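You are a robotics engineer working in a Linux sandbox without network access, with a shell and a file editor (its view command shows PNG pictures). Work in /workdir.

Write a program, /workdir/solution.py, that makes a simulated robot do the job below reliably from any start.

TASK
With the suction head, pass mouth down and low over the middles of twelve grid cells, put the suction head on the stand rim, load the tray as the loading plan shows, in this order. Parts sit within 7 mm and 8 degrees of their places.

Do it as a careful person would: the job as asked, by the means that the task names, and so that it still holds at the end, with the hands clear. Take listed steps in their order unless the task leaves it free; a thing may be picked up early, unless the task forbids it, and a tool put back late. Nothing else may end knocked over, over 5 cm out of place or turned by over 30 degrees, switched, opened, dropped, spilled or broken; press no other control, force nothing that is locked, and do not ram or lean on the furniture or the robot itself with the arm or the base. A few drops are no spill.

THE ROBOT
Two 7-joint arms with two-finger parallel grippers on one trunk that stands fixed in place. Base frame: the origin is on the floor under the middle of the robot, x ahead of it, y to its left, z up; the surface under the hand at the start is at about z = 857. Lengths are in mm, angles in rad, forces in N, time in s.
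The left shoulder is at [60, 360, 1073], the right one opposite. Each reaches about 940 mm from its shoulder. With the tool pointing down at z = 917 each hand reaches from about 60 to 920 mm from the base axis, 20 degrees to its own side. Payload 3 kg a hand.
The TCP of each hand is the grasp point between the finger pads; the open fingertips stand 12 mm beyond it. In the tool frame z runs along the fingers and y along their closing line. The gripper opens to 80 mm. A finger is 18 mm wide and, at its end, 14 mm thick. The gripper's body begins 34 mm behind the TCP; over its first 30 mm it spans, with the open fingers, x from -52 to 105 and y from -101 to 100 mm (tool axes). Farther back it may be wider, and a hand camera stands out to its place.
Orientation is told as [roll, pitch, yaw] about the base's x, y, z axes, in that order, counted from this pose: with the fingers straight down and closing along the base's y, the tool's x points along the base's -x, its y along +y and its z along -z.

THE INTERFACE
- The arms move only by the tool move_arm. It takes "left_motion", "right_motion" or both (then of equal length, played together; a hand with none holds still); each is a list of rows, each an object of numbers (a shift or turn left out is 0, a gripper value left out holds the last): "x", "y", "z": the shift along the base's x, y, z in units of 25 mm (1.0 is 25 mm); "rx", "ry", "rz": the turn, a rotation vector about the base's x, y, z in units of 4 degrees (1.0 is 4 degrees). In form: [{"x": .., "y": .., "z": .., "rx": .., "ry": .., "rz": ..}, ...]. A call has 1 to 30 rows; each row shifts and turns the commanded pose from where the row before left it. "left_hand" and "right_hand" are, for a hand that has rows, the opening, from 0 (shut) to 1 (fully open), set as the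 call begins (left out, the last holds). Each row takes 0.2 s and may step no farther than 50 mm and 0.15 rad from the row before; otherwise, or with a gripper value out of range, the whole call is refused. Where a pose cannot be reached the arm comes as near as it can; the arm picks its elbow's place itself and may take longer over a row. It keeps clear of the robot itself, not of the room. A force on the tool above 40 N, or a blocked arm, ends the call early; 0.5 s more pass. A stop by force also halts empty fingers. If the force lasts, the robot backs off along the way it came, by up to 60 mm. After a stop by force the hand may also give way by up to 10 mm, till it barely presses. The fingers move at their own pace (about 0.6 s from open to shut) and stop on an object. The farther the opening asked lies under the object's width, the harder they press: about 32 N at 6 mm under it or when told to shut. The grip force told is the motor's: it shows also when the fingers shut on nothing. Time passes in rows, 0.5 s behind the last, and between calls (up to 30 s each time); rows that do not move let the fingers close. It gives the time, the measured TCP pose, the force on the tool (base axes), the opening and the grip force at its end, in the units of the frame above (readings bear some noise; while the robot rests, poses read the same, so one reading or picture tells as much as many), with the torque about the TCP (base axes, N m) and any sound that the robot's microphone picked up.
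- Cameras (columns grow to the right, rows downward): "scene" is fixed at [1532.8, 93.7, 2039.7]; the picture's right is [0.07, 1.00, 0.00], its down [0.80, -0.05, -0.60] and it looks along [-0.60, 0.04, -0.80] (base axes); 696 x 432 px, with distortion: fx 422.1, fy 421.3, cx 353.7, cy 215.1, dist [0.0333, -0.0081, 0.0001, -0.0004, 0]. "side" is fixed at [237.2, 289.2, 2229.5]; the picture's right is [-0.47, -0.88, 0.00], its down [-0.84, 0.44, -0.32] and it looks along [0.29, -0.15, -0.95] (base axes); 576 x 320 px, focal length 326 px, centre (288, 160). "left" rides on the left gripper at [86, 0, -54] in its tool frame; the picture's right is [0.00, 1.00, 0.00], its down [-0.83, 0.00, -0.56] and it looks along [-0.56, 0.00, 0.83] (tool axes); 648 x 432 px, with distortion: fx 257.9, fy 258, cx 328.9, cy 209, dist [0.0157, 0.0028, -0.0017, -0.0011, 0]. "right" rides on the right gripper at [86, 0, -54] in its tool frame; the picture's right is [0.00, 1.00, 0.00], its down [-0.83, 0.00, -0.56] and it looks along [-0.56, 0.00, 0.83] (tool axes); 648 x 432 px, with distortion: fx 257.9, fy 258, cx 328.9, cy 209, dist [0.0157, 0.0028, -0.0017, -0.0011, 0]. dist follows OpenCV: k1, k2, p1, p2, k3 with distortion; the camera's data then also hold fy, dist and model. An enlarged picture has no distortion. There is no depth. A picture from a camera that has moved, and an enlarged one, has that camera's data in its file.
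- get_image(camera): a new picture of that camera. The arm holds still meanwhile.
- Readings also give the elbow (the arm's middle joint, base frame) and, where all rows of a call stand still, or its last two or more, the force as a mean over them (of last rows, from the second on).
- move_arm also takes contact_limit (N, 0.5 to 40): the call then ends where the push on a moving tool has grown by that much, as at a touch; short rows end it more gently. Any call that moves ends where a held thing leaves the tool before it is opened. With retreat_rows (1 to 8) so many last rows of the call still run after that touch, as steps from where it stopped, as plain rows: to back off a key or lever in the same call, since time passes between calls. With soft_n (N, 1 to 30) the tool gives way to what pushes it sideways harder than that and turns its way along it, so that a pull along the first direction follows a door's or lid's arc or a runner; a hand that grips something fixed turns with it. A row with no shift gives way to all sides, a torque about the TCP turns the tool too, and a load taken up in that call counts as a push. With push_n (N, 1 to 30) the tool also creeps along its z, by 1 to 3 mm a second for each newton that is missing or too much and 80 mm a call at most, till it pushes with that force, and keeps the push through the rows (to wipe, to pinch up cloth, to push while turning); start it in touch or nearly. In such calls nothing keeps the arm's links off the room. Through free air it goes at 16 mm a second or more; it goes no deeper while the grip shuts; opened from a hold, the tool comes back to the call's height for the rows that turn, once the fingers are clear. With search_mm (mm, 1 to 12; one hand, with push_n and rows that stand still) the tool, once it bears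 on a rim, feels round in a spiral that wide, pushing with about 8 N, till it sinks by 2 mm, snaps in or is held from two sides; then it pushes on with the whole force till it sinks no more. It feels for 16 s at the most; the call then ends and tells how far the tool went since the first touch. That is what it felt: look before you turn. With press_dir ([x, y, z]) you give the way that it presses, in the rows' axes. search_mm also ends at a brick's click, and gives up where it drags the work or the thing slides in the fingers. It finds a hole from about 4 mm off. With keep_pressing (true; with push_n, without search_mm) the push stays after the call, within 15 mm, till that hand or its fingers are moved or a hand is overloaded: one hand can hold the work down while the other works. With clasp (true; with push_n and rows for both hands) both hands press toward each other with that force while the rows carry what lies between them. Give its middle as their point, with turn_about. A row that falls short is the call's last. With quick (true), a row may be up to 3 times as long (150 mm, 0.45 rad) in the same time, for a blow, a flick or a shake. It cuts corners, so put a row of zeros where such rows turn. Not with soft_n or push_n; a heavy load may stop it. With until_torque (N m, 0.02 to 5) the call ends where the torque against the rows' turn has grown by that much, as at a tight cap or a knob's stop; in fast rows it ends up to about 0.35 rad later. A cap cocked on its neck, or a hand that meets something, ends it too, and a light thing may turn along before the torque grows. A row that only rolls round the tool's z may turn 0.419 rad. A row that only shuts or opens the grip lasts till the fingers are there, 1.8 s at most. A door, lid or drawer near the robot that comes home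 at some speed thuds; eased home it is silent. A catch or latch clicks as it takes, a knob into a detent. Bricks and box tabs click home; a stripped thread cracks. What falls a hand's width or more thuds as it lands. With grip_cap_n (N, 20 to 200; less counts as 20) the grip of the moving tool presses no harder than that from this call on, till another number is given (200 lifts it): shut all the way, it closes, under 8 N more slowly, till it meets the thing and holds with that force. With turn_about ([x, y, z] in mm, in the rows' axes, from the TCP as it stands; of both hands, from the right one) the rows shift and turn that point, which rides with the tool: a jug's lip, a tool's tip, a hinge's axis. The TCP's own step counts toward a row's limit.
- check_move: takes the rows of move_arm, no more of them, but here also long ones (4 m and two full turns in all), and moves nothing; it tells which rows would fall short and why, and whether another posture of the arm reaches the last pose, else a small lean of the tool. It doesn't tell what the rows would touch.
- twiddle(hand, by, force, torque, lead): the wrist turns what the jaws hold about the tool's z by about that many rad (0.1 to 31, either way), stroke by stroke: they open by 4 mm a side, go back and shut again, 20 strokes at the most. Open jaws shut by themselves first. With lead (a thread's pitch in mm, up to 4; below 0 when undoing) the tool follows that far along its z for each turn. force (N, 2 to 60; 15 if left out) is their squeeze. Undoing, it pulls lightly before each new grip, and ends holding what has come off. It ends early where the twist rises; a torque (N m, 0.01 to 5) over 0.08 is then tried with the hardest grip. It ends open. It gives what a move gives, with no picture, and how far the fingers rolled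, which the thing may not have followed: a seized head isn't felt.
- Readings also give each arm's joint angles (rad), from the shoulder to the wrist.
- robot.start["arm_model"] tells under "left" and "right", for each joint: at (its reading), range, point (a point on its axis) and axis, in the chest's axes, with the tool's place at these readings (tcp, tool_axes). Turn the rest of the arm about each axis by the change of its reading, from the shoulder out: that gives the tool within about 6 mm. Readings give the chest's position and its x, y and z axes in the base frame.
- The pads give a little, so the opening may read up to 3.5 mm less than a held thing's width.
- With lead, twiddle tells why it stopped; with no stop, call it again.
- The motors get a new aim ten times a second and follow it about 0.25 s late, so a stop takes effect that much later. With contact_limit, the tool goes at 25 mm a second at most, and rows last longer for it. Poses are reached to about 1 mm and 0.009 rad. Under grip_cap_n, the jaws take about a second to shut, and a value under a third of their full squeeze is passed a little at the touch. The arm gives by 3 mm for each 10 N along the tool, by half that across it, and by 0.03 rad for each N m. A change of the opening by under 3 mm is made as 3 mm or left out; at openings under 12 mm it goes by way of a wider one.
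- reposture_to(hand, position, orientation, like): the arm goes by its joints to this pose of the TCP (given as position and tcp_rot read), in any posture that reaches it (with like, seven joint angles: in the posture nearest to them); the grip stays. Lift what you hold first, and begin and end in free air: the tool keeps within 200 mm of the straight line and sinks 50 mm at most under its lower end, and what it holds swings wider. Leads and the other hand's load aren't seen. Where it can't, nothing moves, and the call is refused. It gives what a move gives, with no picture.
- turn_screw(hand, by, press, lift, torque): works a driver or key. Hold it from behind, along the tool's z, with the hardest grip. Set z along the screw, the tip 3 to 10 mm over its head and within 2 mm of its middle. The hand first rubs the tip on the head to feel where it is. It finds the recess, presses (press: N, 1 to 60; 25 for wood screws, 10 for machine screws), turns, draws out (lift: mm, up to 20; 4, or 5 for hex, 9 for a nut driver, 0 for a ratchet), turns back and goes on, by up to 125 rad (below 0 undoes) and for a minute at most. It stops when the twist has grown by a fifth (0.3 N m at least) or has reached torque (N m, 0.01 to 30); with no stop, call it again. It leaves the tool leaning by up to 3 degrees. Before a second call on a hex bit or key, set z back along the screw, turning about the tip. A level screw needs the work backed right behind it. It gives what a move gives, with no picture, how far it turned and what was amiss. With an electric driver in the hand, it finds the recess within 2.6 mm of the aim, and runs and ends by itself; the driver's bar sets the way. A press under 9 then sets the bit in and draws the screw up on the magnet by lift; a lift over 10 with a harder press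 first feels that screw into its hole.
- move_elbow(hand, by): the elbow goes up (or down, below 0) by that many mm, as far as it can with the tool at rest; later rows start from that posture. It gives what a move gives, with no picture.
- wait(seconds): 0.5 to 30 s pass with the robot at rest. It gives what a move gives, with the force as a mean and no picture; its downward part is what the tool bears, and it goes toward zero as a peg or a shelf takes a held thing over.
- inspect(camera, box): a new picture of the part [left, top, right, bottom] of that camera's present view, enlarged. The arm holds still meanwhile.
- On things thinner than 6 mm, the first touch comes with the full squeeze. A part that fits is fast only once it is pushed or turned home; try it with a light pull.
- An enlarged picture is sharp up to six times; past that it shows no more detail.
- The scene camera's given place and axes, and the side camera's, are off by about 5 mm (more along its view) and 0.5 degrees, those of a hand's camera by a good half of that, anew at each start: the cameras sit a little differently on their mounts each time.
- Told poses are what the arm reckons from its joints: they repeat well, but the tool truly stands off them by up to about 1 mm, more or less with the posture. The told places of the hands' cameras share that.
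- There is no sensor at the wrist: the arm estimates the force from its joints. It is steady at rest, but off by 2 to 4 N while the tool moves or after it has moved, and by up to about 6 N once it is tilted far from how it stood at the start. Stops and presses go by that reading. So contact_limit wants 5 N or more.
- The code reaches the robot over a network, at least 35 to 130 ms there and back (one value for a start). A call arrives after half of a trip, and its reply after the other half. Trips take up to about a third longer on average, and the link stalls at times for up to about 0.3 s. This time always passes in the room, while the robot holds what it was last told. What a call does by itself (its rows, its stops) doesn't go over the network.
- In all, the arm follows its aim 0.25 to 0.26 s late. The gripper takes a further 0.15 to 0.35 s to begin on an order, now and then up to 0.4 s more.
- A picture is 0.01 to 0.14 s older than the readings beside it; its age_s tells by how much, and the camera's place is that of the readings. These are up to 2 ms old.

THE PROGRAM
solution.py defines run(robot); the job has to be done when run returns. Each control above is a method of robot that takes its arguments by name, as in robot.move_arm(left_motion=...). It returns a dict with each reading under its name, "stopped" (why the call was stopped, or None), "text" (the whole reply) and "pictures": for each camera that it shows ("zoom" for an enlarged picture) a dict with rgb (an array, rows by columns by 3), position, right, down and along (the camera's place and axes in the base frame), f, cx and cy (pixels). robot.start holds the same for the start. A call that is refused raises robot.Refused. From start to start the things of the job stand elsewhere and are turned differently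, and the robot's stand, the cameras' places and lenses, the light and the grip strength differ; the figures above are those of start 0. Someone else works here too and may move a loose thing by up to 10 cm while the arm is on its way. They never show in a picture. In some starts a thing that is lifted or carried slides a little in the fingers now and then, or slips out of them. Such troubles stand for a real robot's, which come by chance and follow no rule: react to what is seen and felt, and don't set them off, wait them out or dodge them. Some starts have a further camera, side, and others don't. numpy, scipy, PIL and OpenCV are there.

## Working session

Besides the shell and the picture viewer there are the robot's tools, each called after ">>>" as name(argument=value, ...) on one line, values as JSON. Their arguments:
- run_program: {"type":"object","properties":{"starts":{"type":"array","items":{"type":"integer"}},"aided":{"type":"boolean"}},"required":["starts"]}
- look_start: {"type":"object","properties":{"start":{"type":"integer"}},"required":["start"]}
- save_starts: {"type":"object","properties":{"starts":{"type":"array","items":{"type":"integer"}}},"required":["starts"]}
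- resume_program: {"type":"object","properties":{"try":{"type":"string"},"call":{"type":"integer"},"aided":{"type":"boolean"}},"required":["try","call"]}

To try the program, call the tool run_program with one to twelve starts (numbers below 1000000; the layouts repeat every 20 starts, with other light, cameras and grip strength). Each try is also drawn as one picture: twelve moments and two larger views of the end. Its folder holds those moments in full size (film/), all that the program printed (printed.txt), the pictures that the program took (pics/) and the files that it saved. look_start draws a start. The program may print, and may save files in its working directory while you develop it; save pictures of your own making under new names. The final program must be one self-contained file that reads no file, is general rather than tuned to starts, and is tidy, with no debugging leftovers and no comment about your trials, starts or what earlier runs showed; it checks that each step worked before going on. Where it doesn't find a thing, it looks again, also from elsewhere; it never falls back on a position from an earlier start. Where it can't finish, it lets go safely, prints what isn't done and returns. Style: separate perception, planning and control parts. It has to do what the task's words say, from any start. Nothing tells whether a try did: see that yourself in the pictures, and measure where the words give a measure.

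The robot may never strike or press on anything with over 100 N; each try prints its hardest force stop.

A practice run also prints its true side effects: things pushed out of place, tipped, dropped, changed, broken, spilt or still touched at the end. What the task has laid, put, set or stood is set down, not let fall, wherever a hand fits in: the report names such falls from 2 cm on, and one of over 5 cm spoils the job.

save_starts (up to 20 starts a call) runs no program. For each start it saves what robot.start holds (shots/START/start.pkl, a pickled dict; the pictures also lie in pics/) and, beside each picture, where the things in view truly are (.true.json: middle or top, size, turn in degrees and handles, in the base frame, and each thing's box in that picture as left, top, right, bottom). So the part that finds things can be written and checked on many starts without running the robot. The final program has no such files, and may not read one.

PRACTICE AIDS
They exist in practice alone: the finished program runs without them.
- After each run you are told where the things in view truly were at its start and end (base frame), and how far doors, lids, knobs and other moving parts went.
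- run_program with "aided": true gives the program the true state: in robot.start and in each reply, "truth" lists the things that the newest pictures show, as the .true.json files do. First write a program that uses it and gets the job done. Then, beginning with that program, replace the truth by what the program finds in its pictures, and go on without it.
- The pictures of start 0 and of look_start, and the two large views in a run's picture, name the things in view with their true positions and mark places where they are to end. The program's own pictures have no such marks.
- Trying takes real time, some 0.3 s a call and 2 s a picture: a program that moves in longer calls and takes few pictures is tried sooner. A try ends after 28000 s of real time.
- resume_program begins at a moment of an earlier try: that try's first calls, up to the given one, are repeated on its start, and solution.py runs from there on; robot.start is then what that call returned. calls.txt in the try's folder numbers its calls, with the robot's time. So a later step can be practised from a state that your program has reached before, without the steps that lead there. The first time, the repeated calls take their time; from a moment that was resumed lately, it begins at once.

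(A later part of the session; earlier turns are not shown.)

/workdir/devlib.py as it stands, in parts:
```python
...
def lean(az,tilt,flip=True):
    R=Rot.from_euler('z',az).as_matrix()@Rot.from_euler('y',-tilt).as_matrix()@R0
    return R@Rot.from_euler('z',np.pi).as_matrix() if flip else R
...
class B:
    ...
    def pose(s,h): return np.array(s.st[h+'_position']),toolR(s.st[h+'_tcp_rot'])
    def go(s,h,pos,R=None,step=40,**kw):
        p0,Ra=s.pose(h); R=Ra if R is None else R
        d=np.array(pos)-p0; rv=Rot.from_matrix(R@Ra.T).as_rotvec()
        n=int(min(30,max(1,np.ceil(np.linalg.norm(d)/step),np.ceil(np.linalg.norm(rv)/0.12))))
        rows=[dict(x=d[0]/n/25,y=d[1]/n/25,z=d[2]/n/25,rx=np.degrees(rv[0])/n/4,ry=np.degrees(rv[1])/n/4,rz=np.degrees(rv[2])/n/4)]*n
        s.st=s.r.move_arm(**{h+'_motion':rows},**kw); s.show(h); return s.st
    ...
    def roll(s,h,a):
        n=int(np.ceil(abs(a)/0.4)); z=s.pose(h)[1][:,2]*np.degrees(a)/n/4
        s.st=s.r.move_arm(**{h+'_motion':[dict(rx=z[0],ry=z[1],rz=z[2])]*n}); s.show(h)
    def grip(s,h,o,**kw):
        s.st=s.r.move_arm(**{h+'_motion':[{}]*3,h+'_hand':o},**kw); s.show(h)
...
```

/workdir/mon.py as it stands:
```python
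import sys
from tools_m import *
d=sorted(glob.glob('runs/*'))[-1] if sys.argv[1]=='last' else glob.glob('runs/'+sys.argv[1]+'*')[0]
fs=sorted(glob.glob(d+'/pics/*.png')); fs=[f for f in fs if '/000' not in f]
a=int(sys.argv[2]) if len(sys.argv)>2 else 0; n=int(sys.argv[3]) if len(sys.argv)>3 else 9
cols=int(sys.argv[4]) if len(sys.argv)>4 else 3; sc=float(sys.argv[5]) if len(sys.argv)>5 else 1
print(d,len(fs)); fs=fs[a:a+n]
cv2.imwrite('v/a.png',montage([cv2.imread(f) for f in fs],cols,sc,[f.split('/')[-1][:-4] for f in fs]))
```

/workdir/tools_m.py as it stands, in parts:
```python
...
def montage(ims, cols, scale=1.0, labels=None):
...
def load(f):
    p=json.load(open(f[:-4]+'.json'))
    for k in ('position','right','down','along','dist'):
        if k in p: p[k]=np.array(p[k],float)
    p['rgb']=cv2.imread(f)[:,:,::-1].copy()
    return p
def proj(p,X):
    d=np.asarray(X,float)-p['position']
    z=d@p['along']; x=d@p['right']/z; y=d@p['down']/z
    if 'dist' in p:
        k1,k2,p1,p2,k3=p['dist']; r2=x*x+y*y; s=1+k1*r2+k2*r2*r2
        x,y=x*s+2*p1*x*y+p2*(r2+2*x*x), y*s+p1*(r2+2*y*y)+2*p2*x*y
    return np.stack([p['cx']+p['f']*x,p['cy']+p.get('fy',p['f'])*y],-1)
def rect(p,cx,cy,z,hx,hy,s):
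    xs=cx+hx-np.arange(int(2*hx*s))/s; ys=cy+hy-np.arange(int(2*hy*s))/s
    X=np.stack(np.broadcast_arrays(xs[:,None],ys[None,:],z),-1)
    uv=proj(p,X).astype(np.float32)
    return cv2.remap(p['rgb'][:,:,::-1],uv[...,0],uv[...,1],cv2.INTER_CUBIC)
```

```bash
cd /workdir; python3 mon.py last 0 12 4 0.75; cut -c1-200 runs/007*/printed.txt
```

```text
runs/007_start0 11
right [449.2, -350.2, 1149.8] [0.002, -0.002, 0.002] F [0.4, 2.0, 0.8] gap 80.1 0.0 q [0.103, -0.539, -0.066, 2.396, -0.033, 1.281, 0.054] None []
left [581.8, 289.3, 1131.5] [0.0, 0.002, 0.0] F [-0.4, -0.2, -1.0] gap 0.0 25.1 q [0.096, -0.101, 0.037, 2.028, 0.005, 1.215, 0.133] None []
left [559.6, 299.8, 1150.1] [-0.002, 0.0, 0.0] F [-0.1, 0.9, -1.5] gap 0.0 25.0 q [0.089, -0.178, 0.028, 2.066, 0.007, 1.253, 0.115] None []
left [559.7, 299.9, 1150.0] [0.005, 0.0, 3.138] F [0.3, 0.2, -0.7] gap 0.0 25.1 q [0.312, -0.182, -0.182, 2.068, -0.03, 1.253, -3.002] None []
left [590.1, 102.2, 949.8] [-0.003, -0.002, 2.749] F [-1.1, -0.5, -0.3] gap 0.0 24.5 q [0.459, 0.269, -0.007, 2.044, -0.002, 0.831, -3.081] None []
left [590.5, 102.0, 861.9] [0.0, -0.002, 2.75] F [-0.5, -0.2, 0.5] gap 0.0 25.4 q [0.478, 0.426, -0.026, 2.072, 0.016, 0.646, -3.091] None []
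left [590.7, 102.2, 851.9] [-0.002, 0.0, 2.75] F [0.6, 0.6, 0.3] gap 0.0 25.4 q [0.475, 0.447, -0.023, 2.072, 0.014, 0.625, -3.089] stopped in row 14 (left hand): the force on the tool changed by as m
left [589.4, 101.9, 950.5] [-0.002, 0.0, 2.75] F [-0.4, 0.3, -0.8] gap 0.0 25.8 q [0.457, 0.265, -0.003, 2.049, 0.0, 0.827, -3.079] None []
left [672.4, 166.2, 949.3] [0.0, -0.002, 2.74] F [-1.0, 0.4, -1.1] gap 0.0 24.8 q [0.335, 0.412, -0.031, 1.826, 0.016, 0.904, -3.248] None []
left [672.5, 165.8, 862.3] [-0.003, 0.0, 2.74] F [0.2, -0.1, -1.2] gap 0.0 25.0 q [0.356, 0.553, -0.051, 1.855, 0.035, 0.735, -3.257] None []
left [672.4, 165.7, 852.0] [-0.003, 0.0, 2.74] F [0.9, 0.3, -0.4] gap 0.0 25.0 q [0.351, 0.571, -0.047, 1.855, 0.033, 0.716, -3.257] stopped in row 14 (left hand): the force on the tool changed by as 
left [671.8, 166.7, 950.1] [-0.003, 0.002, 2.74] F [0.7, -0.2, -1.0] gap 0.0 25.4 q [0.335, 0.407, -0.031, 1.833, 0.012, 0.901, -3.243] None []
left [479.6, 201.5, 949.4] [-0.003, 0.004, 2.74] F [-0.2, -0.5, -1.5] gap 0.0 25.0 q [0.351, -0.106, 0.012, 2.546, -0.003, 0.696, -3.178] None []
left [479.6, 201.9, 892.1] [-0.004, 0.0, 2.74] F [-0.6, -0.7, -0.9] gap 0.0 25.1 q [0.347, 0.033, 0.014, 2.569, -0.007, 0.539, -3.176] None []
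left [480.0, 202.1, 867.5] [-0.004, 0.0, 2.74] F [-0.3, 1.1, 0.8] gap 0.0 25.0 q [0.346, 0.098, 0.014, 2.573, -0.01, 0.469, -3.173] None []
left [479.6, 202.2, 950.5] [-0.004, 0.002, 2.74] F [0.2, 0.9, -1.7] gap 0.0 24.4 q [0.34, -0.108, 0.021, 2.545, -0.002, 0.705, -3.182] None []
left [479.8, 202.3, 950.4] [0.003, 0.003, 2.74] F [-0.5, 1.6, -1.7] gap 55.8 0.1 q [0.34, -0.108, 0.017, 2.543, 0.009, 0.703, -3.19] None []
left [560.2, 299.9, 1018.9] [0.007, 0.002, 2.74] F [0.4, 0.0, 0.3] gap 55.8 0.1 q [0.232, -0.07, -0.113, 2.292, -0.002, 0.918, -3.424] None []
left [666.8, 438.5, 990.3] [-0.005, 0.496, -3.042] F [-1.9, -0.5, -0.8] gap 55.8 0.1 q [0.093, 0.148, -0.209, 2.304, 0.141, 0.199, -3.278] None []
left [666.7, 440.0, 929.1] [-0.004, 0.506, -3.04] F [-2.3, -0.7, -0.6] gap 55.8 0.0 q [0.024, 0.284, -0.112, 2.309, 0.328, 0.045, -3.437] None []
left [666.7, 439.0, 928.3] [-0.003, 0.505, -3.04] F [-1.8, -0.6, -1.6] gap 34.5 31.8 q [0.028, 0.284, -0.113, 2.311, 0.325, 0.045, -3.433] None []
left [666.8, 438.8, 999.4] [0.005, 0.499, -3.037] F [-0.6, 0.4, -2.7] gap 34.5 32.3 q [0.012, 0.129, -0.131, 2.3, 0.127, 0.215, -3.271] None []
left [704.7, 70.1, 1001.2] [-0.005, 0.499, 2.632] F [-1.3, 0.3, -2.0] gap 34.5 31.9 q [0.304, 0.372, 0.122, 1.937, -0.005, 0.339, -3.238] None []
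left [703.2, 69.9, 915.6] [0.003, 0.504, 2.646] F [-2.0, -0.8, -2.1] gap 34.5 31.8 q [0.328, 0.52, 0.098, 1.963, 0.005, 0.159, -3.241] None []
left [704.3, 69.4, 875.1] [0.003, 0.503, 2.648] F [-1.6, -1.0, -3.0] gap 34.5 32.1 q [0.328, 0.606, 0.096, 1.944, -0.016, 0.093, -3.229] None []
left [704.3, 68.9, 854.0] [-0.007, 0.497, 2.642] F [-1.2, 1.5, -1.5] gap 34.5 31.8 q [0.346, 0.649, 0.077, 1.93, -0.033, 0.066, -3.213] stopped in row 17 (left hand): the force on the tool changed by 
left [704.8, 68.7, 854.3] [-0.002, 0.492, 2.635] F [-0.6, 1.5, 0.7] gap 47.4 0.2 q [0.332, 0.651, 0.091, 1.927, -0.033, 0.077, -3.224] None []
left [703.9, 69.8, 930.1] [0.004, 0.499, 2.648] F [-1.1, -0.3, -2.9] gap 47.4 0.0 q [0.297, 0.494, 0.127, 1.96, -0.045, 0.194, -3.201] None []
```

View /workdir/v/a.png

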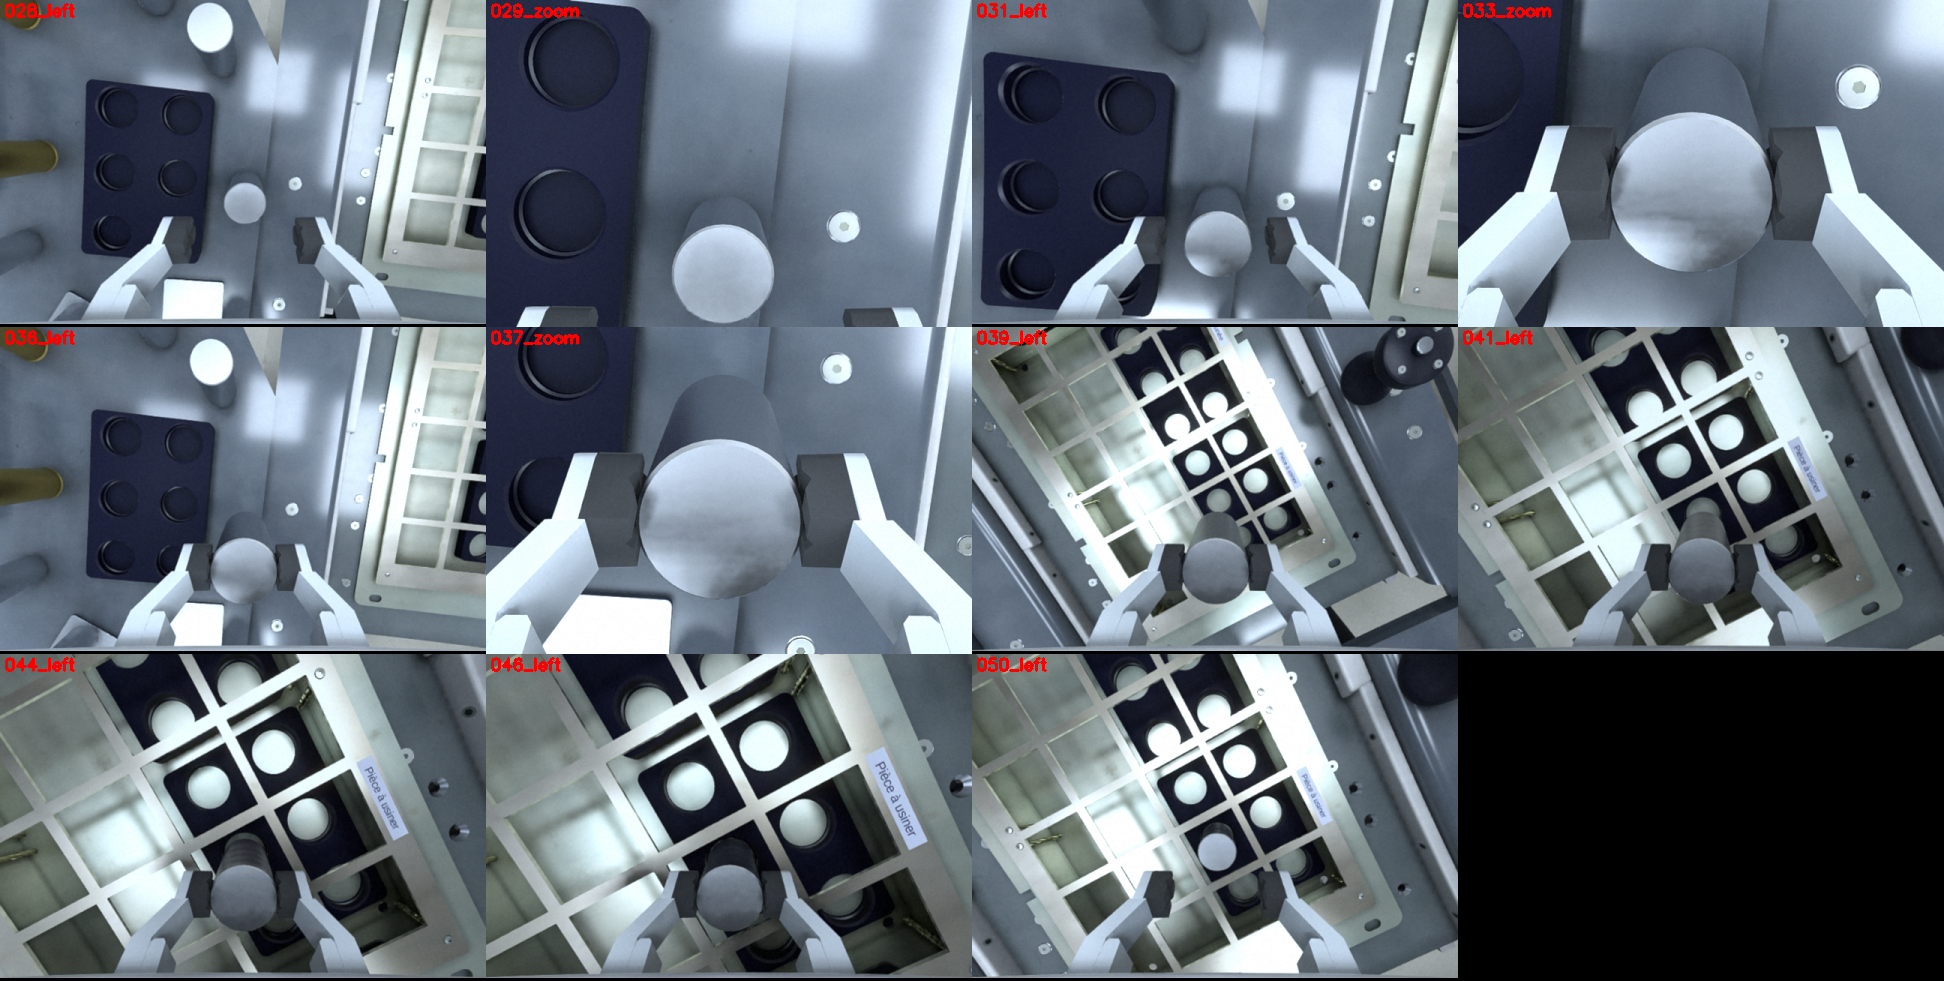

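```bash
cd /workdir; cat >> tools_m.py <<'E'
def things(s):
    T={}
    for f in glob.glob(f'shots/{s}/pics/*.true.json'):
        for t in json.load(open(f))['things']: T[(t['name'],tuple(t.get('centre',t.get('top'))))]=t
    return list(T.values())
def gridy(s): return [t for t in things(s) if 'grid' in t['name']][0]['centre'][1]
E
cat > t4.py <<'E'
from tools_m import *
ims=[]
for s in (0,1,3,5,7,10,13,18):
    p=load(f'shots/{s}/pics/000_scene.png'); gy=gridy(s)
    im=rect(p,700,gy,870,450,1100,0.43)
    for k in range(-1000,1001,100): cv2.line(im,(int((1100-k)*.43),0),(int((1100-k)*.43),8+8*(k%500==0)),(0,0,255))
    for k in range(300,1101,100): cv2.line(im,(0,int((1150-k)*.43)),(8+8*(k%500==0),int((1150-k)*.43)),(0,0,255))
    ims.append(im)
cv2.imwrite('v/a.png',montage(ims,2))
E
python3 t4.py; python3 -c "
from tools_m import *
A=[];Bu=[];O={}
for s in range(20):
    gy=gridy(s)
    for t in things(s):
        c=np.array(t.get('centre',t.get('top')))-[0,gy,0]
        O.setdefault(t['name'],[]).append(c)
for k,v in O.items(): v=np.array(v); print(k,len(v),v.min(0),v.max(0))
print([t for t in things(18) if 'gauge' in t['name']])
"
```

```text
suction head 20 [ 604. -310.  870.] [ 805. -170.  890.]
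steel cell grid 20 [802.   0. 817.] [802.   0. 817.]
stand rim 20 [ 850. -274.  860.] [ 850. -273.  860.]
aluminium blank 120 [462. 329. 900.] [898. 651. 903.]
brass blank 40 [516. 329. 900.] [890. 622. 900.]
machined bush 60 [ 330. -763.  899.] [ 746. -602.  902.]
square cover plate 20 [ 489. -387.  871.] [522. 393. 872.]
vent button 18 [ 604. -310.  866.] [ 805. -138.  922.]
gauge power key 1 [ 674.  718. 1021.] [ 674.  718. 1021.]
marker pen 1 [530. 798. 879.] [530. 798. 879.]
[{'name': 'gauge power key', 'centre': [674.0, 520.0, 1021.0], 'handles': [[673.0, 520.0, 1021.0]], 'moves': 'slides', 'axis': [1.0, 0.0, 0.0], 'now': -0.0, 'shut_open': [0.0, 2.0], 'box': [301, 337, 313, 349]}]
```

View /workdir/v/a.png

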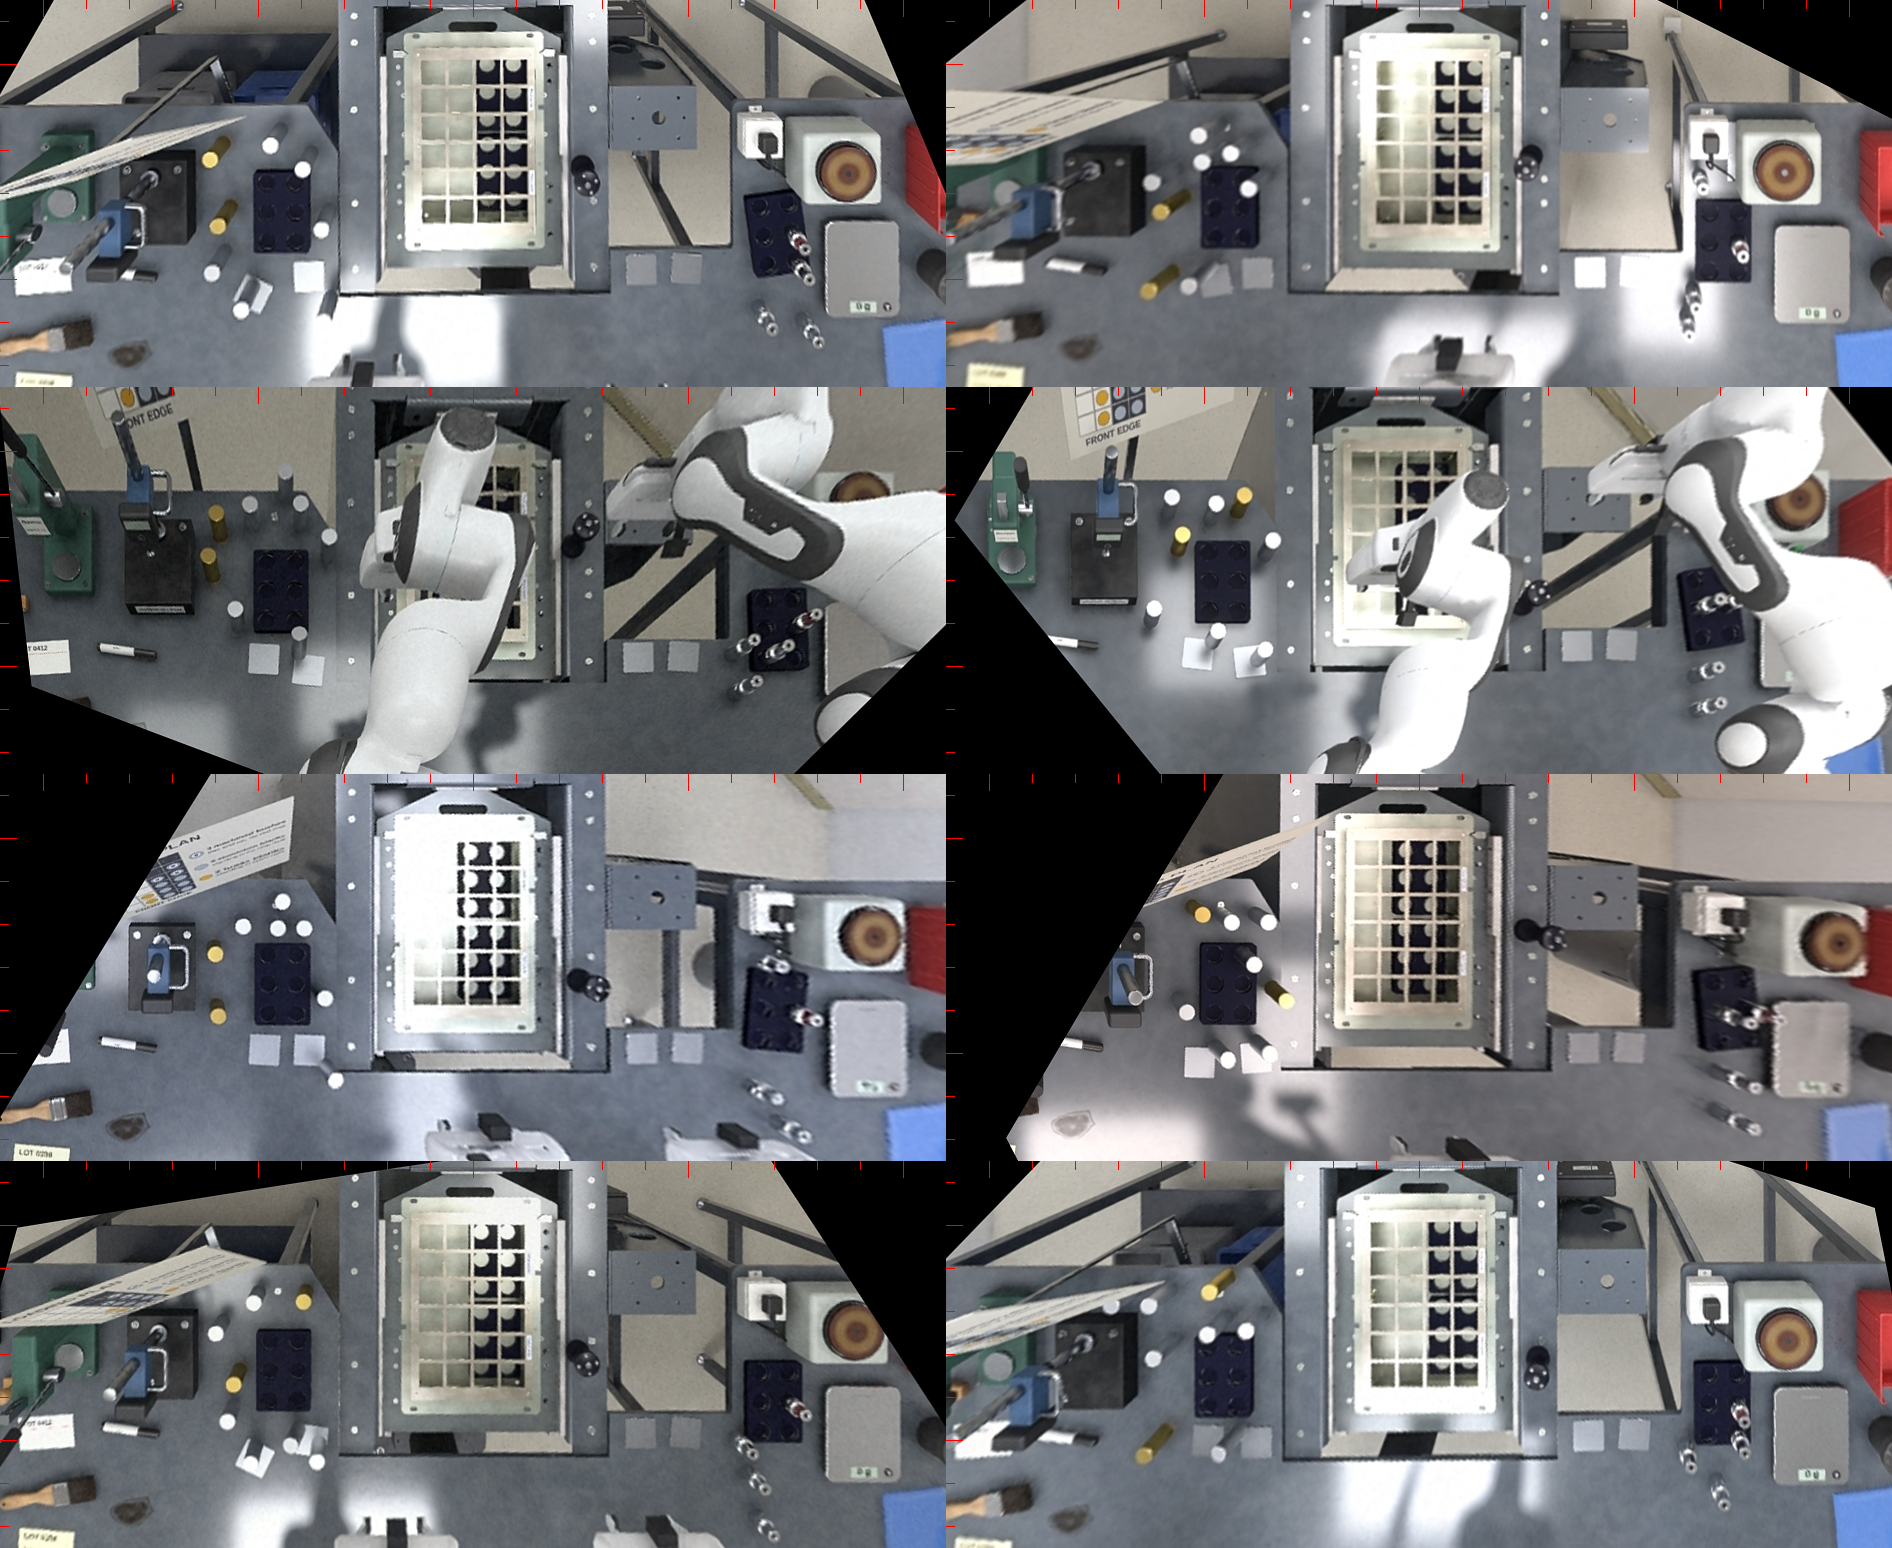

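```bash
cd /workdir; cat > t5.py <<'E'
from tools_m import *
# poster corners by triangulation
def ray(p,uv):
    d=p['along']+(uv[0]-p['cx'])/p['f']*p['right']+(uv[1]-p['cy'])/p['f']*p['down']; return p['position'],d/np.linalg.norm(d)
def tri(obs):
    A=np.zeros((3,3));b=np.zeros(3)
    for s,c,uv in obs:
        o,d=ray(load(f'shots/{s}/pics/000_{c}.png'),uv); o=o-[0,gridy(s),0]; M=np.eye(3)-np.outer(d,d); A+=M;b+=M@o
    return np.linalg.solve(A,b)
f=lambda x,y,ox,oy:((x-ox)/1.3,(y-oy)/1.3)
print('brass1',tri([(3,'scene',f(1042,820,905,562)),(4,'scene',f(139,244,0,0)),(5,'scene',f(985,367,905,0))]))
print('legend bush',tri([(3,'scene',f(1058,724,905,562)),(4,'scene',f(153,156,0,0)),(5,'scene',f(966,265,905,0))]))
print('legend brass',tri([(3,'scene',f(1090,785,905,562)),(4,'scene',f(181,210,0,0)),(5,'scene',f(1018,310,905,0))]))
ims=[]
for s in range(20):
    best=None
    for c in ('scene','side'):
        p=load(f'shots/{s}/pics/000_{c}.png'); X=np.array([960,gridy(s)+720,1130]); uv=proj(p,X); d=p['position']-X; r=np.linalg.norm(d)
        k=p['f']/r; sc=k*(d/r@[-.75,-.3,.55])
        H,W=p['rgb'].shape[:2]
        if -10<uv[0]<W+10 and -10<uv[1]<H+10 and (best is None or sc>best[0]): best=(sc,cv2.resize(cv2.getRectSubPix(p['rgb'][:,:,::-1].copy(),(int(450*k),int(450*k)),tuple(map(float,uv))),(260,260),interpolation=cv2.INTER_CUBIC))
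    ims.append(best[1] if best else np.zeros((260,260,3),np.uint8))
cv2.imwrite('v/a.png',montage(ims,7,1,list(range(20))))
E
python3 t5.py
```

```text
brass1 [985.73913185 754.20496669 991.33900534]
legend bush [1064.02669422  655.69641826 1170.19545084]
legend brass [1009.01809521  637.12915307 1039.83072646]
```

View /workdir/v/a.png

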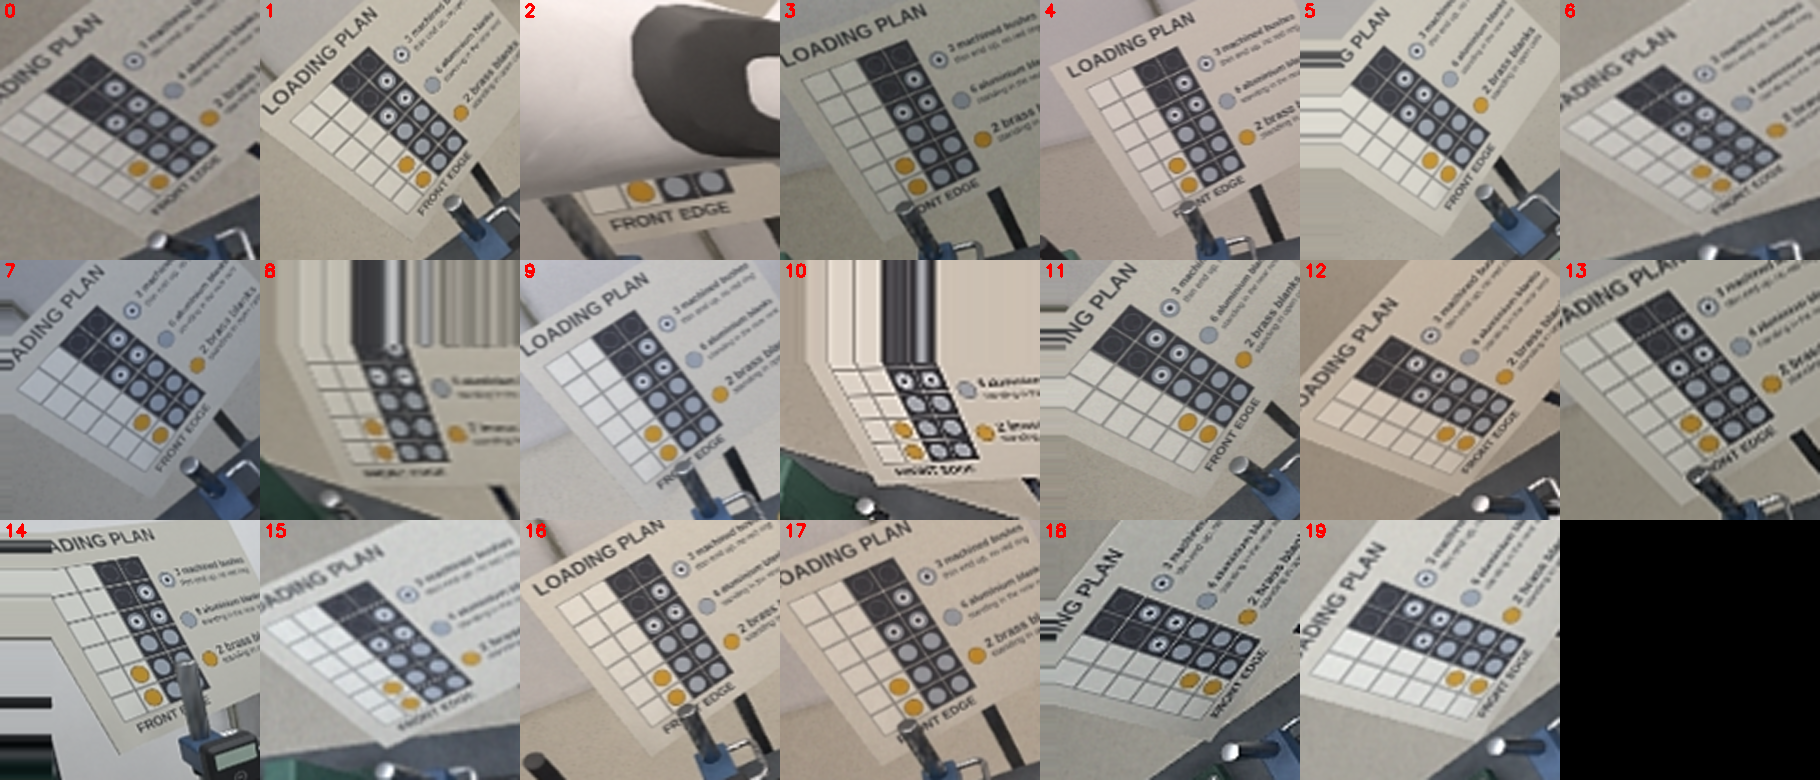

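```bash
cd /workdir; cat > t6.py <<'E'
from tools_m import *
import itertools
B=[((600,800),(645,800),(870,920)),((640,810),(660,760),(920,1110)),((750,800),(695,745),(1110,1210)),((940,1150),(440,930),(940,1280)),
   ((680,870),(-930,-715),(870,950)),((755,880),(-705,-605),(870,930)),((420,640),(-980,-805),(870,895))]
def draw(p,gy,c,r,S=480):
    uv=proj(p,np.array(c)+[0,gy,0]); k=r*p['f']/np.linalg.norm(np.array(c)+[0,gy,0]-p['position']); s=S/(2*k)
    M=np.array([[s,0,S/2-s*(uv[0]-.5)],[0,s,S/2-s*(uv[1]-.5)]]); im=cv2.warpAffine(p['rgb'][:,:,::-1].copy(),M,(S,S),flags=cv2.INTER_CUBIC)
    for b in B:
        C=np.array(list(itertools.product(*b)),float)+[0,gy,0]
        if (((C-p['position'])@p['along'])<40).any(): continue
        U=(proj(p,C)-uv)*s+S/2
        for i in range(8):
            for j in (1,2,4):
                if not i&j: cv2.line(im,tuple(U[i].astype(int)),tuple(U[i+j].astype(int)),(0,0,255),1)
    return im
ims=[draw(load(f'shots/{s}/pics/000_scene.png'),gridy(s),(800,720,1020),300) for s in (2,3,5,10,13)]
ims+=[draw(load('runs/002_start0/pics/004_left.png'),102,(800,700,1020),300)]
ims+=[draw(load(f'shots/{s}/pics/000_scene.png'),gridy(s),(700,-780,900),250) for s in (12,8)]
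cv2.imwrite('v/a.png',montage(ims,4))
E
python3 t6.py
```

```text
(no output)
```

View /workdir/v/a.png

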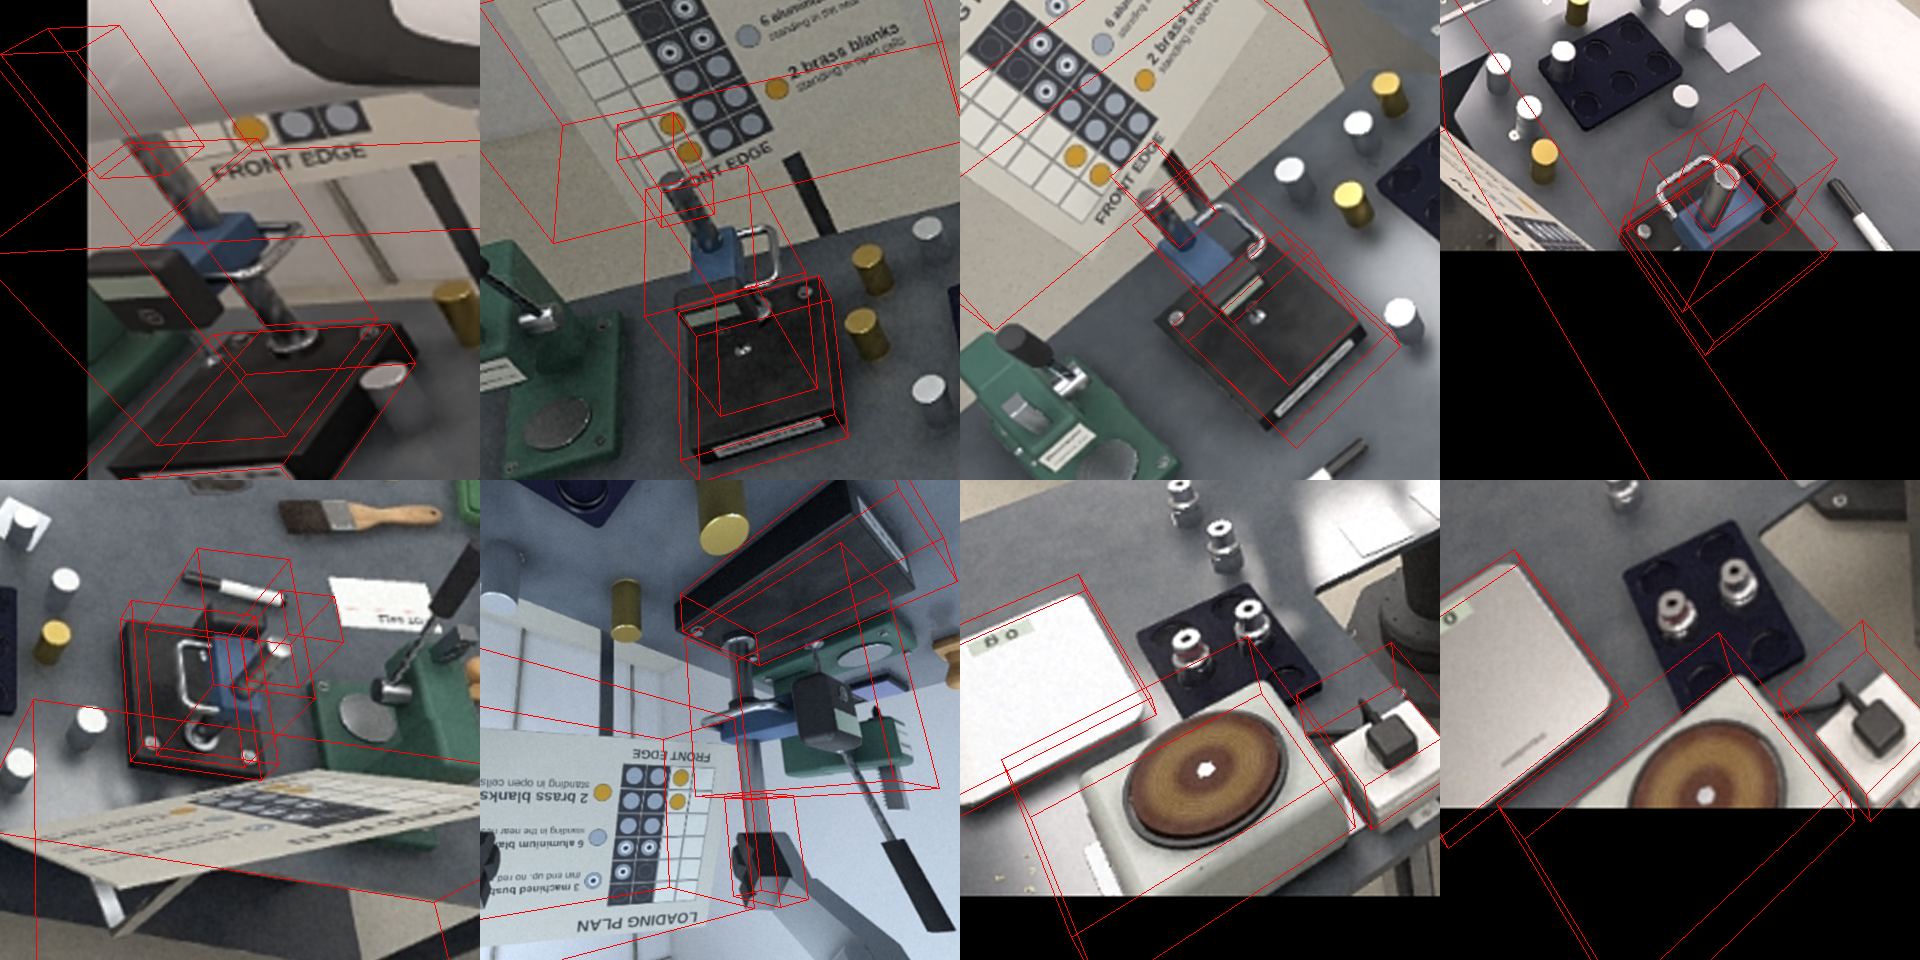

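```bash
cd /workdir; cat > body.py <<'E'
import pickle
def run(robot):
    b=B(robot); T=robot.start['truth']
    b.go('right',[450,-600,1150])
    b.grip('left',0.45)
    b.go('left',[560,300,1150]); b.roll('left',3.14)
    az=np.arctan2(-560,340)
    b.go('left',[400,-200,1000],lean(az,0.5))
    for t in (0.5,0.7,0.85,1.0,1.2,1.4):
        b.go('left',[400,-200,960],lean(az,t)); 
        b.go('left',[400,-200,935 if t>1.1 else 910]); print('TOUCH',t,end=' ')
        b.go('left',[400,-200,875],step=2,contact_limit=5)
    b.go('left',[400,-200,1000],lean(az,0)); b.roll('left',-3.14)
    for t in (0.4,0.6,0.8):
        b.go('left',[400,-200,960],lean(az,t,False)); 
        b.go('left',[400,-200,935]); print('TOUCH',-t,end=' ')
        b.go('left',[400,-200,875],step=2,contact_limit=5)
    b.go('left',[400,-200,1000]); b.go('left',[500,400,1150],lean(0,0,False))
    b.roll('right',-3.14); az=np.arctan2(364.5,840)
    b.go('right',[600,-300,1150],lean(0.2,0.5))
    for t in (0.6,0.7,0.8,0.9):
        b.go('right',[850,-17,950],lean(az,t))
        b.go('right',[880,-4,858],lean(az,t)); print('REACH',t,end=' ')
        b.go('right',[880+50*np.cos(az),-4+50*np.sin(az),858],step=2,contact_limit=8)
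        p=b.pose('right')[0]; print('REACH r',np.hypot(p[0]-60,p[1]+360))
        b.go('right',[870,-8,880])
E
cat devlib.py body.py > solution.py
```

```text
(no output)
```

>>> run_program(starts=[0], aided=true)

```text
start 0: the program ran to its end; ended at 118 s after 54 calls; force stops 0; side effects: none; picture: runs/008_start0/film.png
truly, at the start (base frame, mm): suction head middle [755.0, -151.0, 890.0], turned 169.0 degrees; steel cell grid middle [802.0, 102.0, 817.0], turned -90.0 degrees; stand rim top [850.0, -172.0, 860.0], turned -90.0 degrees; aluminium blank middle [800.0, 479.0, 900.0], turned 169.0 degrees; aluminium blank middle [667.0, 439.0, 900.0], turned -84.0 degrees; aluminium blank middle [574.0, 680.0, 900.0], turned 132.0 degrees; aluminium blank middle [464.0, 435.0, 900.0], turned -41.0 degrees; aluminium blank middle [853.0, 549.0, 900.0], turned -76.0 degrees; aluminium blank middle [494.0, 614.0, 903.0], turned 13.0 degrees; brass blank middle [677.0, 666.0, 900.0], turned 61.0 degrees; brass blank middle [823.0, 682.0, 900.0], turned -18.0 degrees; machined bush middle [545.0, -639.0, 902.0], turned -83.0 degrees; machined bush middle [432.0, -558.0, 899.0], turned 163.0 degrees; machined bush middle [402.0, -661.0, 899.0], turned 58.0 degrees; square cover plate middle [522.0, -285.0, 871.0], turned -89.0 degrees; vent button middle [755.0, -151.0, 922.0], slid to -0.0 (shut 0.0, open 3.0)
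truly, at the end (base frame, mm): suction head middle [759.0, -150.0, 890.0], turned 162.0 degrees; steel cell grid middle [802.0, 102.0, 817.0], turned -90.0 degrees; stand rim top [850.0, -172.0, 860.0], turned -90.0 degrees; aluminium blank middle [800.0, 479.0, 900.0], turned 169.0 degrees; aluminium blank middle [667.0, 439.0, 900.0], turned -84.0 degrees; aluminium blank middle [574.0, 680.0, 900.0], turned 132.0 degrees; aluminium blank middle [464.0, 435.0, 900.0], turned -41.0 degrees; aluminium blank middle [853.0, 549.0, 900.0], turned -76.0 degrees; aluminium blank middle [494.0, 614.0, 903.0], turned 13.0 degrees; brass blank middle [677.0, 666.0, 900.0], turned 61.0 degrees; brass blank middle [823.0, 682.0, 900.0], turned -18.0 degrees; machined bush middle [545.0, -639.0, 902.0], turned -83.0 degrees; machined bush middle [432.0, -558.0, 899.0], turned 163.0 degrees; machined bush middle [402.0, -661.0, 899.0], turned 58.0 degrees; black nest plate middle [901.0, 37.0, 800.0], turned -90.0 degrees; steel parts tray middle [801.0, 101.0, 812.0], turned -90.0 degrees
truly, parts that move: vent button slides from 0 (shut) to 3 (open) mm: -0 at the start, -0 to -0 on the way, -0 at the end
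8] None ['right hand out of reach, approached as far as the arm can: row 8 (row 8: the arm is stretched; short by 4.0 mm and 0.0 rad)']
REACH r 903.0349716373115
right [870.4, -8.3, 879.9] [-0.003, 0.606, -2.733] F [0.2, 0.1, 2.0] gap 80.1 0.1 q [0.468, 1.148, -0.098, 0.967, 0.161, 0.426, -3.222] None []
right [849.8, -16.8, 948.8] [-0.005, 0.7, -2.735] F [1.1, -1.0, 1.2] gap 80.1 0.0 q [0.471, 0.902, -0.075, 1.283, 0.15, 0.26, -3.234] None []
right [880.0, -4.2, 858.5] [0.0, 0.7, -2.733] F [-0.7, -1.6, 3.0] gap 80.1 0.1 q [0.466, 1.239, -0.093, 0.902, 0.169, 0.304, -3.225] None []
REACH 0.7 right [895.9, 2.7, 859.6] [0.0, 0.701, -2.733] F [-0.4, -1.6, 1.4] gap 80.1 0.1 q [0.428, 1.45, -0.058, 0.506, 0.079, 0.483, -3.164] None ['right hand out of reach, approached as far as the arm can: row 12 (row 12: the arm is stretched; short by 4.0 mm and 0.0 rad)']
REACH r 911.1970697933571
right [869.0, -8.1, 880.2] [0.0, 0.705, -2.731] F [0.0, 0.6, 2.9] gap 80.1 0.0 q [0.414, 1.122, -0.005, 1.066, 0.007, 0.25, -3.143] None []
right [851.0, -17.2, 949.6] [0.005, 0.794, -2.729] F [-0.2, -0.6, 1.4] gap 80.1 0.1 q [0.407, 0.906, 0.0, 1.328, -0.021, 0.113, -3.124] None []
right [879.8, -3.9, 858.4] [0.0, 0.798, -2.733] F [-1.3, -1.2, 2.8] gap 80.1 0.0 q [0.396, 1.232, 0.019, 0.97, -0.054, 0.141, -3.105] None []
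REACH 0.8 right [899.9, 5.6, 858.9] [0.0, 0.8, -2.733] F [-0.7, -0.7, 2.7] gap 80.1 0.0 q [0.401, 1.538, 0.033, 0.401, -0.047, 0.403, -3.126] None ['right hand out of reach, approached as far as the arm can: row 13 (row 13: the arm is stretched; short by 3.0 mm and 0.0 rad)']
REACH r 916.0214899225891
right [870.4, -8.3, 879.2] [0.0, 0.8, -2.733] F [-0.5, 0.0, 1.7] gap 80.1 0.1 q [0.41, 1.129, 0.0, 1.11, -0.003, 0.103, -3.138] None []
right [850.0, -18.0, 949.0] [-0.005, 0.899, -2.739] F [0.2, -1.9, 1.9] gap 80.1 0.0 q [0.401, 0.915, 0.003, 1.375, -0.035, -0.047, -3.108] None []
right [880.4, -3.0, 859.6] [0.005, 0.902, -2.721] F [-0.3, -1.9, 2.6] gap 80.1 0.1 q [0.391, 1.251, 0.021, 0.993, -0.079, -0.003, -3.093] None []
REACH 0.9 right [902.7, 7.7, 858.9] [0.005, 0.902, -2.721] F [-0.5, -1.8, 2.3] gap 80.1 0.0 q [0.401, 1.546, 0.03, 0.44, -0.04, 0.251, -3.138] None ['right hand out of reach, approached as far as the arm can: row 16 (row 16: the arm is stretched; short by 4.0 mm and 0.0 rad)']
REACH r 919.4273108843353
right [869.8, -8.8, 880.4] [0.005, 0.904, -2.721] F [-1.1, -1.1, 1.3] gap 80.1 0.0 q [0.401, 1.143, 0.009, 1.143, -0.01, -0.051, -3.147] None []
```

```bash
cd /workdir; grep -E "TOUCH|REACH" runs/008*/printed.txt | cut -c1-330
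```

```text
TOUCH 0.5 left [399.6, -200.6, 884.5] [0.002, 0.501, 2.117] F [-0.1, -0.3, 0.1] gap 35.7 0.1 q [0.922, 0.476, 0.07, 2.143, -0.276, 0.024, -2.918] stopped in row 16 (left hand): the force on the tool changed by as much as was asked; the commanded pose now lies on the row's line, as far along as the tool got []
TOUCH 0.7 left [399.9, -200.3, 884.6] [0.0, 0.7, 2.117] F [-0.2, -1.0, -0.6] gap 35.7 0.0 q [1.122, 0.524, -0.164, 2.208, -0.309, -0.3, -2.826] stopped in row 15 (left hand): the force on the tool changed by as much as was asked; the commanded pose now lies on the row's line, as far along as the tool got []
TOUCH 0.85 left [400.1, -199.8, 884.3] [0.002, 0.852, 2.117] F [-1.0, -1.3, 0.3] gap 35.7 0.4 q [1.241, 0.597, -0.281, 2.234, -0.229, -0.543, -2.838] stopped in row 16 (left hand): the force on the tool changed by as much as was asked; the commanded pose now lies on the row's line, as far along as the tool got []
TOUCH 1.0 left [402.0, -204.5, 893.3] [0.003, 0.901, 2.122] F [0.1, -0.3, -1.0] gap 35.7 0.1 q [1.04, 0.585, -0.017, 2.234, -0.009, -0.578, -3.122] None []
TOUCH 1.2 left [401.1, -201.9, 884.1] [0.0, 0.881, 2.119] F [-0.2, -0.8, 1.1] gap 35.7 0.1 q [1.019, 0.595, 0.01, 2.234, 0.014, -0.569, -3.156] None []
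TOUCH 1.4 left [399.7, -199.6, 884.1] [0.0, 0.879, 2.119] F [-1.4, 1.6, 0.2] gap 35.7 0.0 q [1.038, 0.592, -0.014, 2.244, -0.002, -0.572, -3.131] stopped in row 29 (left hand): the force on the tool changed by as much as was asked; the commanded pose now lies on the row's line, as far along as the tool got []
TOUCH -0.4 left [400.4, -200.6, 884.4] [0.01, -0.398, -1.033] F [-1.7, -0.1, -0.5] gap 35.7 0.1 q [1.304, 0.487, -0.248, 2.082, 0.389, 0.201, -0.291] stopped in row 27 (left hand): the force on the tool changed by as much as was asked; the commanded pose now lies on the row's line, as far along as the tool got []
TOUCH -0.6 left [399.9, -199.6, 884.7] [0.004, -0.6, -1.03] F [-1.0, -0.4, 0.0] gap 35.7 0.1 q [1.051, 0.494, 0.052, 2.169, 0.468, -0.134, -0.422] stopped in row 28 (left hand): the force on the tool changed by as much as was asked; the commanded pose now lies on the row's line, as far along as the tool got []
TOUCH -0.8 left [399.8, -200.4, 903.8] [-0.007, -0.801, -1.019] F [-0.9, -0.5, -0.3] gap 35.7 0.1 q [0.792, 0.525, 0.319, 2.236, 0.337, -0.429, -0.387] stopped in row 17 (left hand): the force on the tool changed by as much as was asked; the commanded pose now lies on the row's line, as far along as the tool got []
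REACH 0.6 right [888.0, 0.4, 858.6] [-0.003, 0.604, -2.733] F [-1.1, -0.1, 1.8] gap 80.1 0.1 q [0.443, 1.431, -0.108, 0.497, 0.14, 0.613, -3.178] None ['right hand out of reach, approached as far as the arm can: row 8 (row 8: the arm is stretched; short by 4.0 mm and 0.0 rad)']
REACH r 903.0349716373115
REACH 0.7 right [895.9, 2.7, 859.6] [0.0, 0.701, -2.733] F [-0.4, -1.6, 1.4] gap 80.1 0.1 q [0.428, 1.45, -0.058, 0.506, 0.079, 0.483, -3.164] None ['right hand out of reach, approached as far as the arm can: row 12 (row 12: the arm is stretched; short by 4.0 mm and 0.0 rad)']
REACH r 911.1970697933571
REACH 0.8 right [899.9, 5.6, 858.9] [0.0, 0.8, -2.733] F [-0.7, -0.7, 2.7] gap 80.1 0.0 q [0.401, 1.538, 0.033, 0.401, -0.047, 0.403, -3.126] None ['right hand out of reach, approached as far as the arm can: row 13 (row 13: the arm is stretched; short by 3.0 mm and 0.0 rad)']
REACH r 916.0214899225891
REACH 0.9 right [902.7, 7.7, 858.9] [0.005, 0.902, -2.721] F [-0.5, -1.8, 2.3] gap 80.1 0.0 q [0.401, 1.546, 0.03, 0.44, -0.04, 0.251, -3.138] None ['right hand out of reach, approached as far as the arm can: row 16 (row 16: the arm is stretched; short by 4.0 mm and 0.0 rad)']
REACH r 919.4273108843353
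```

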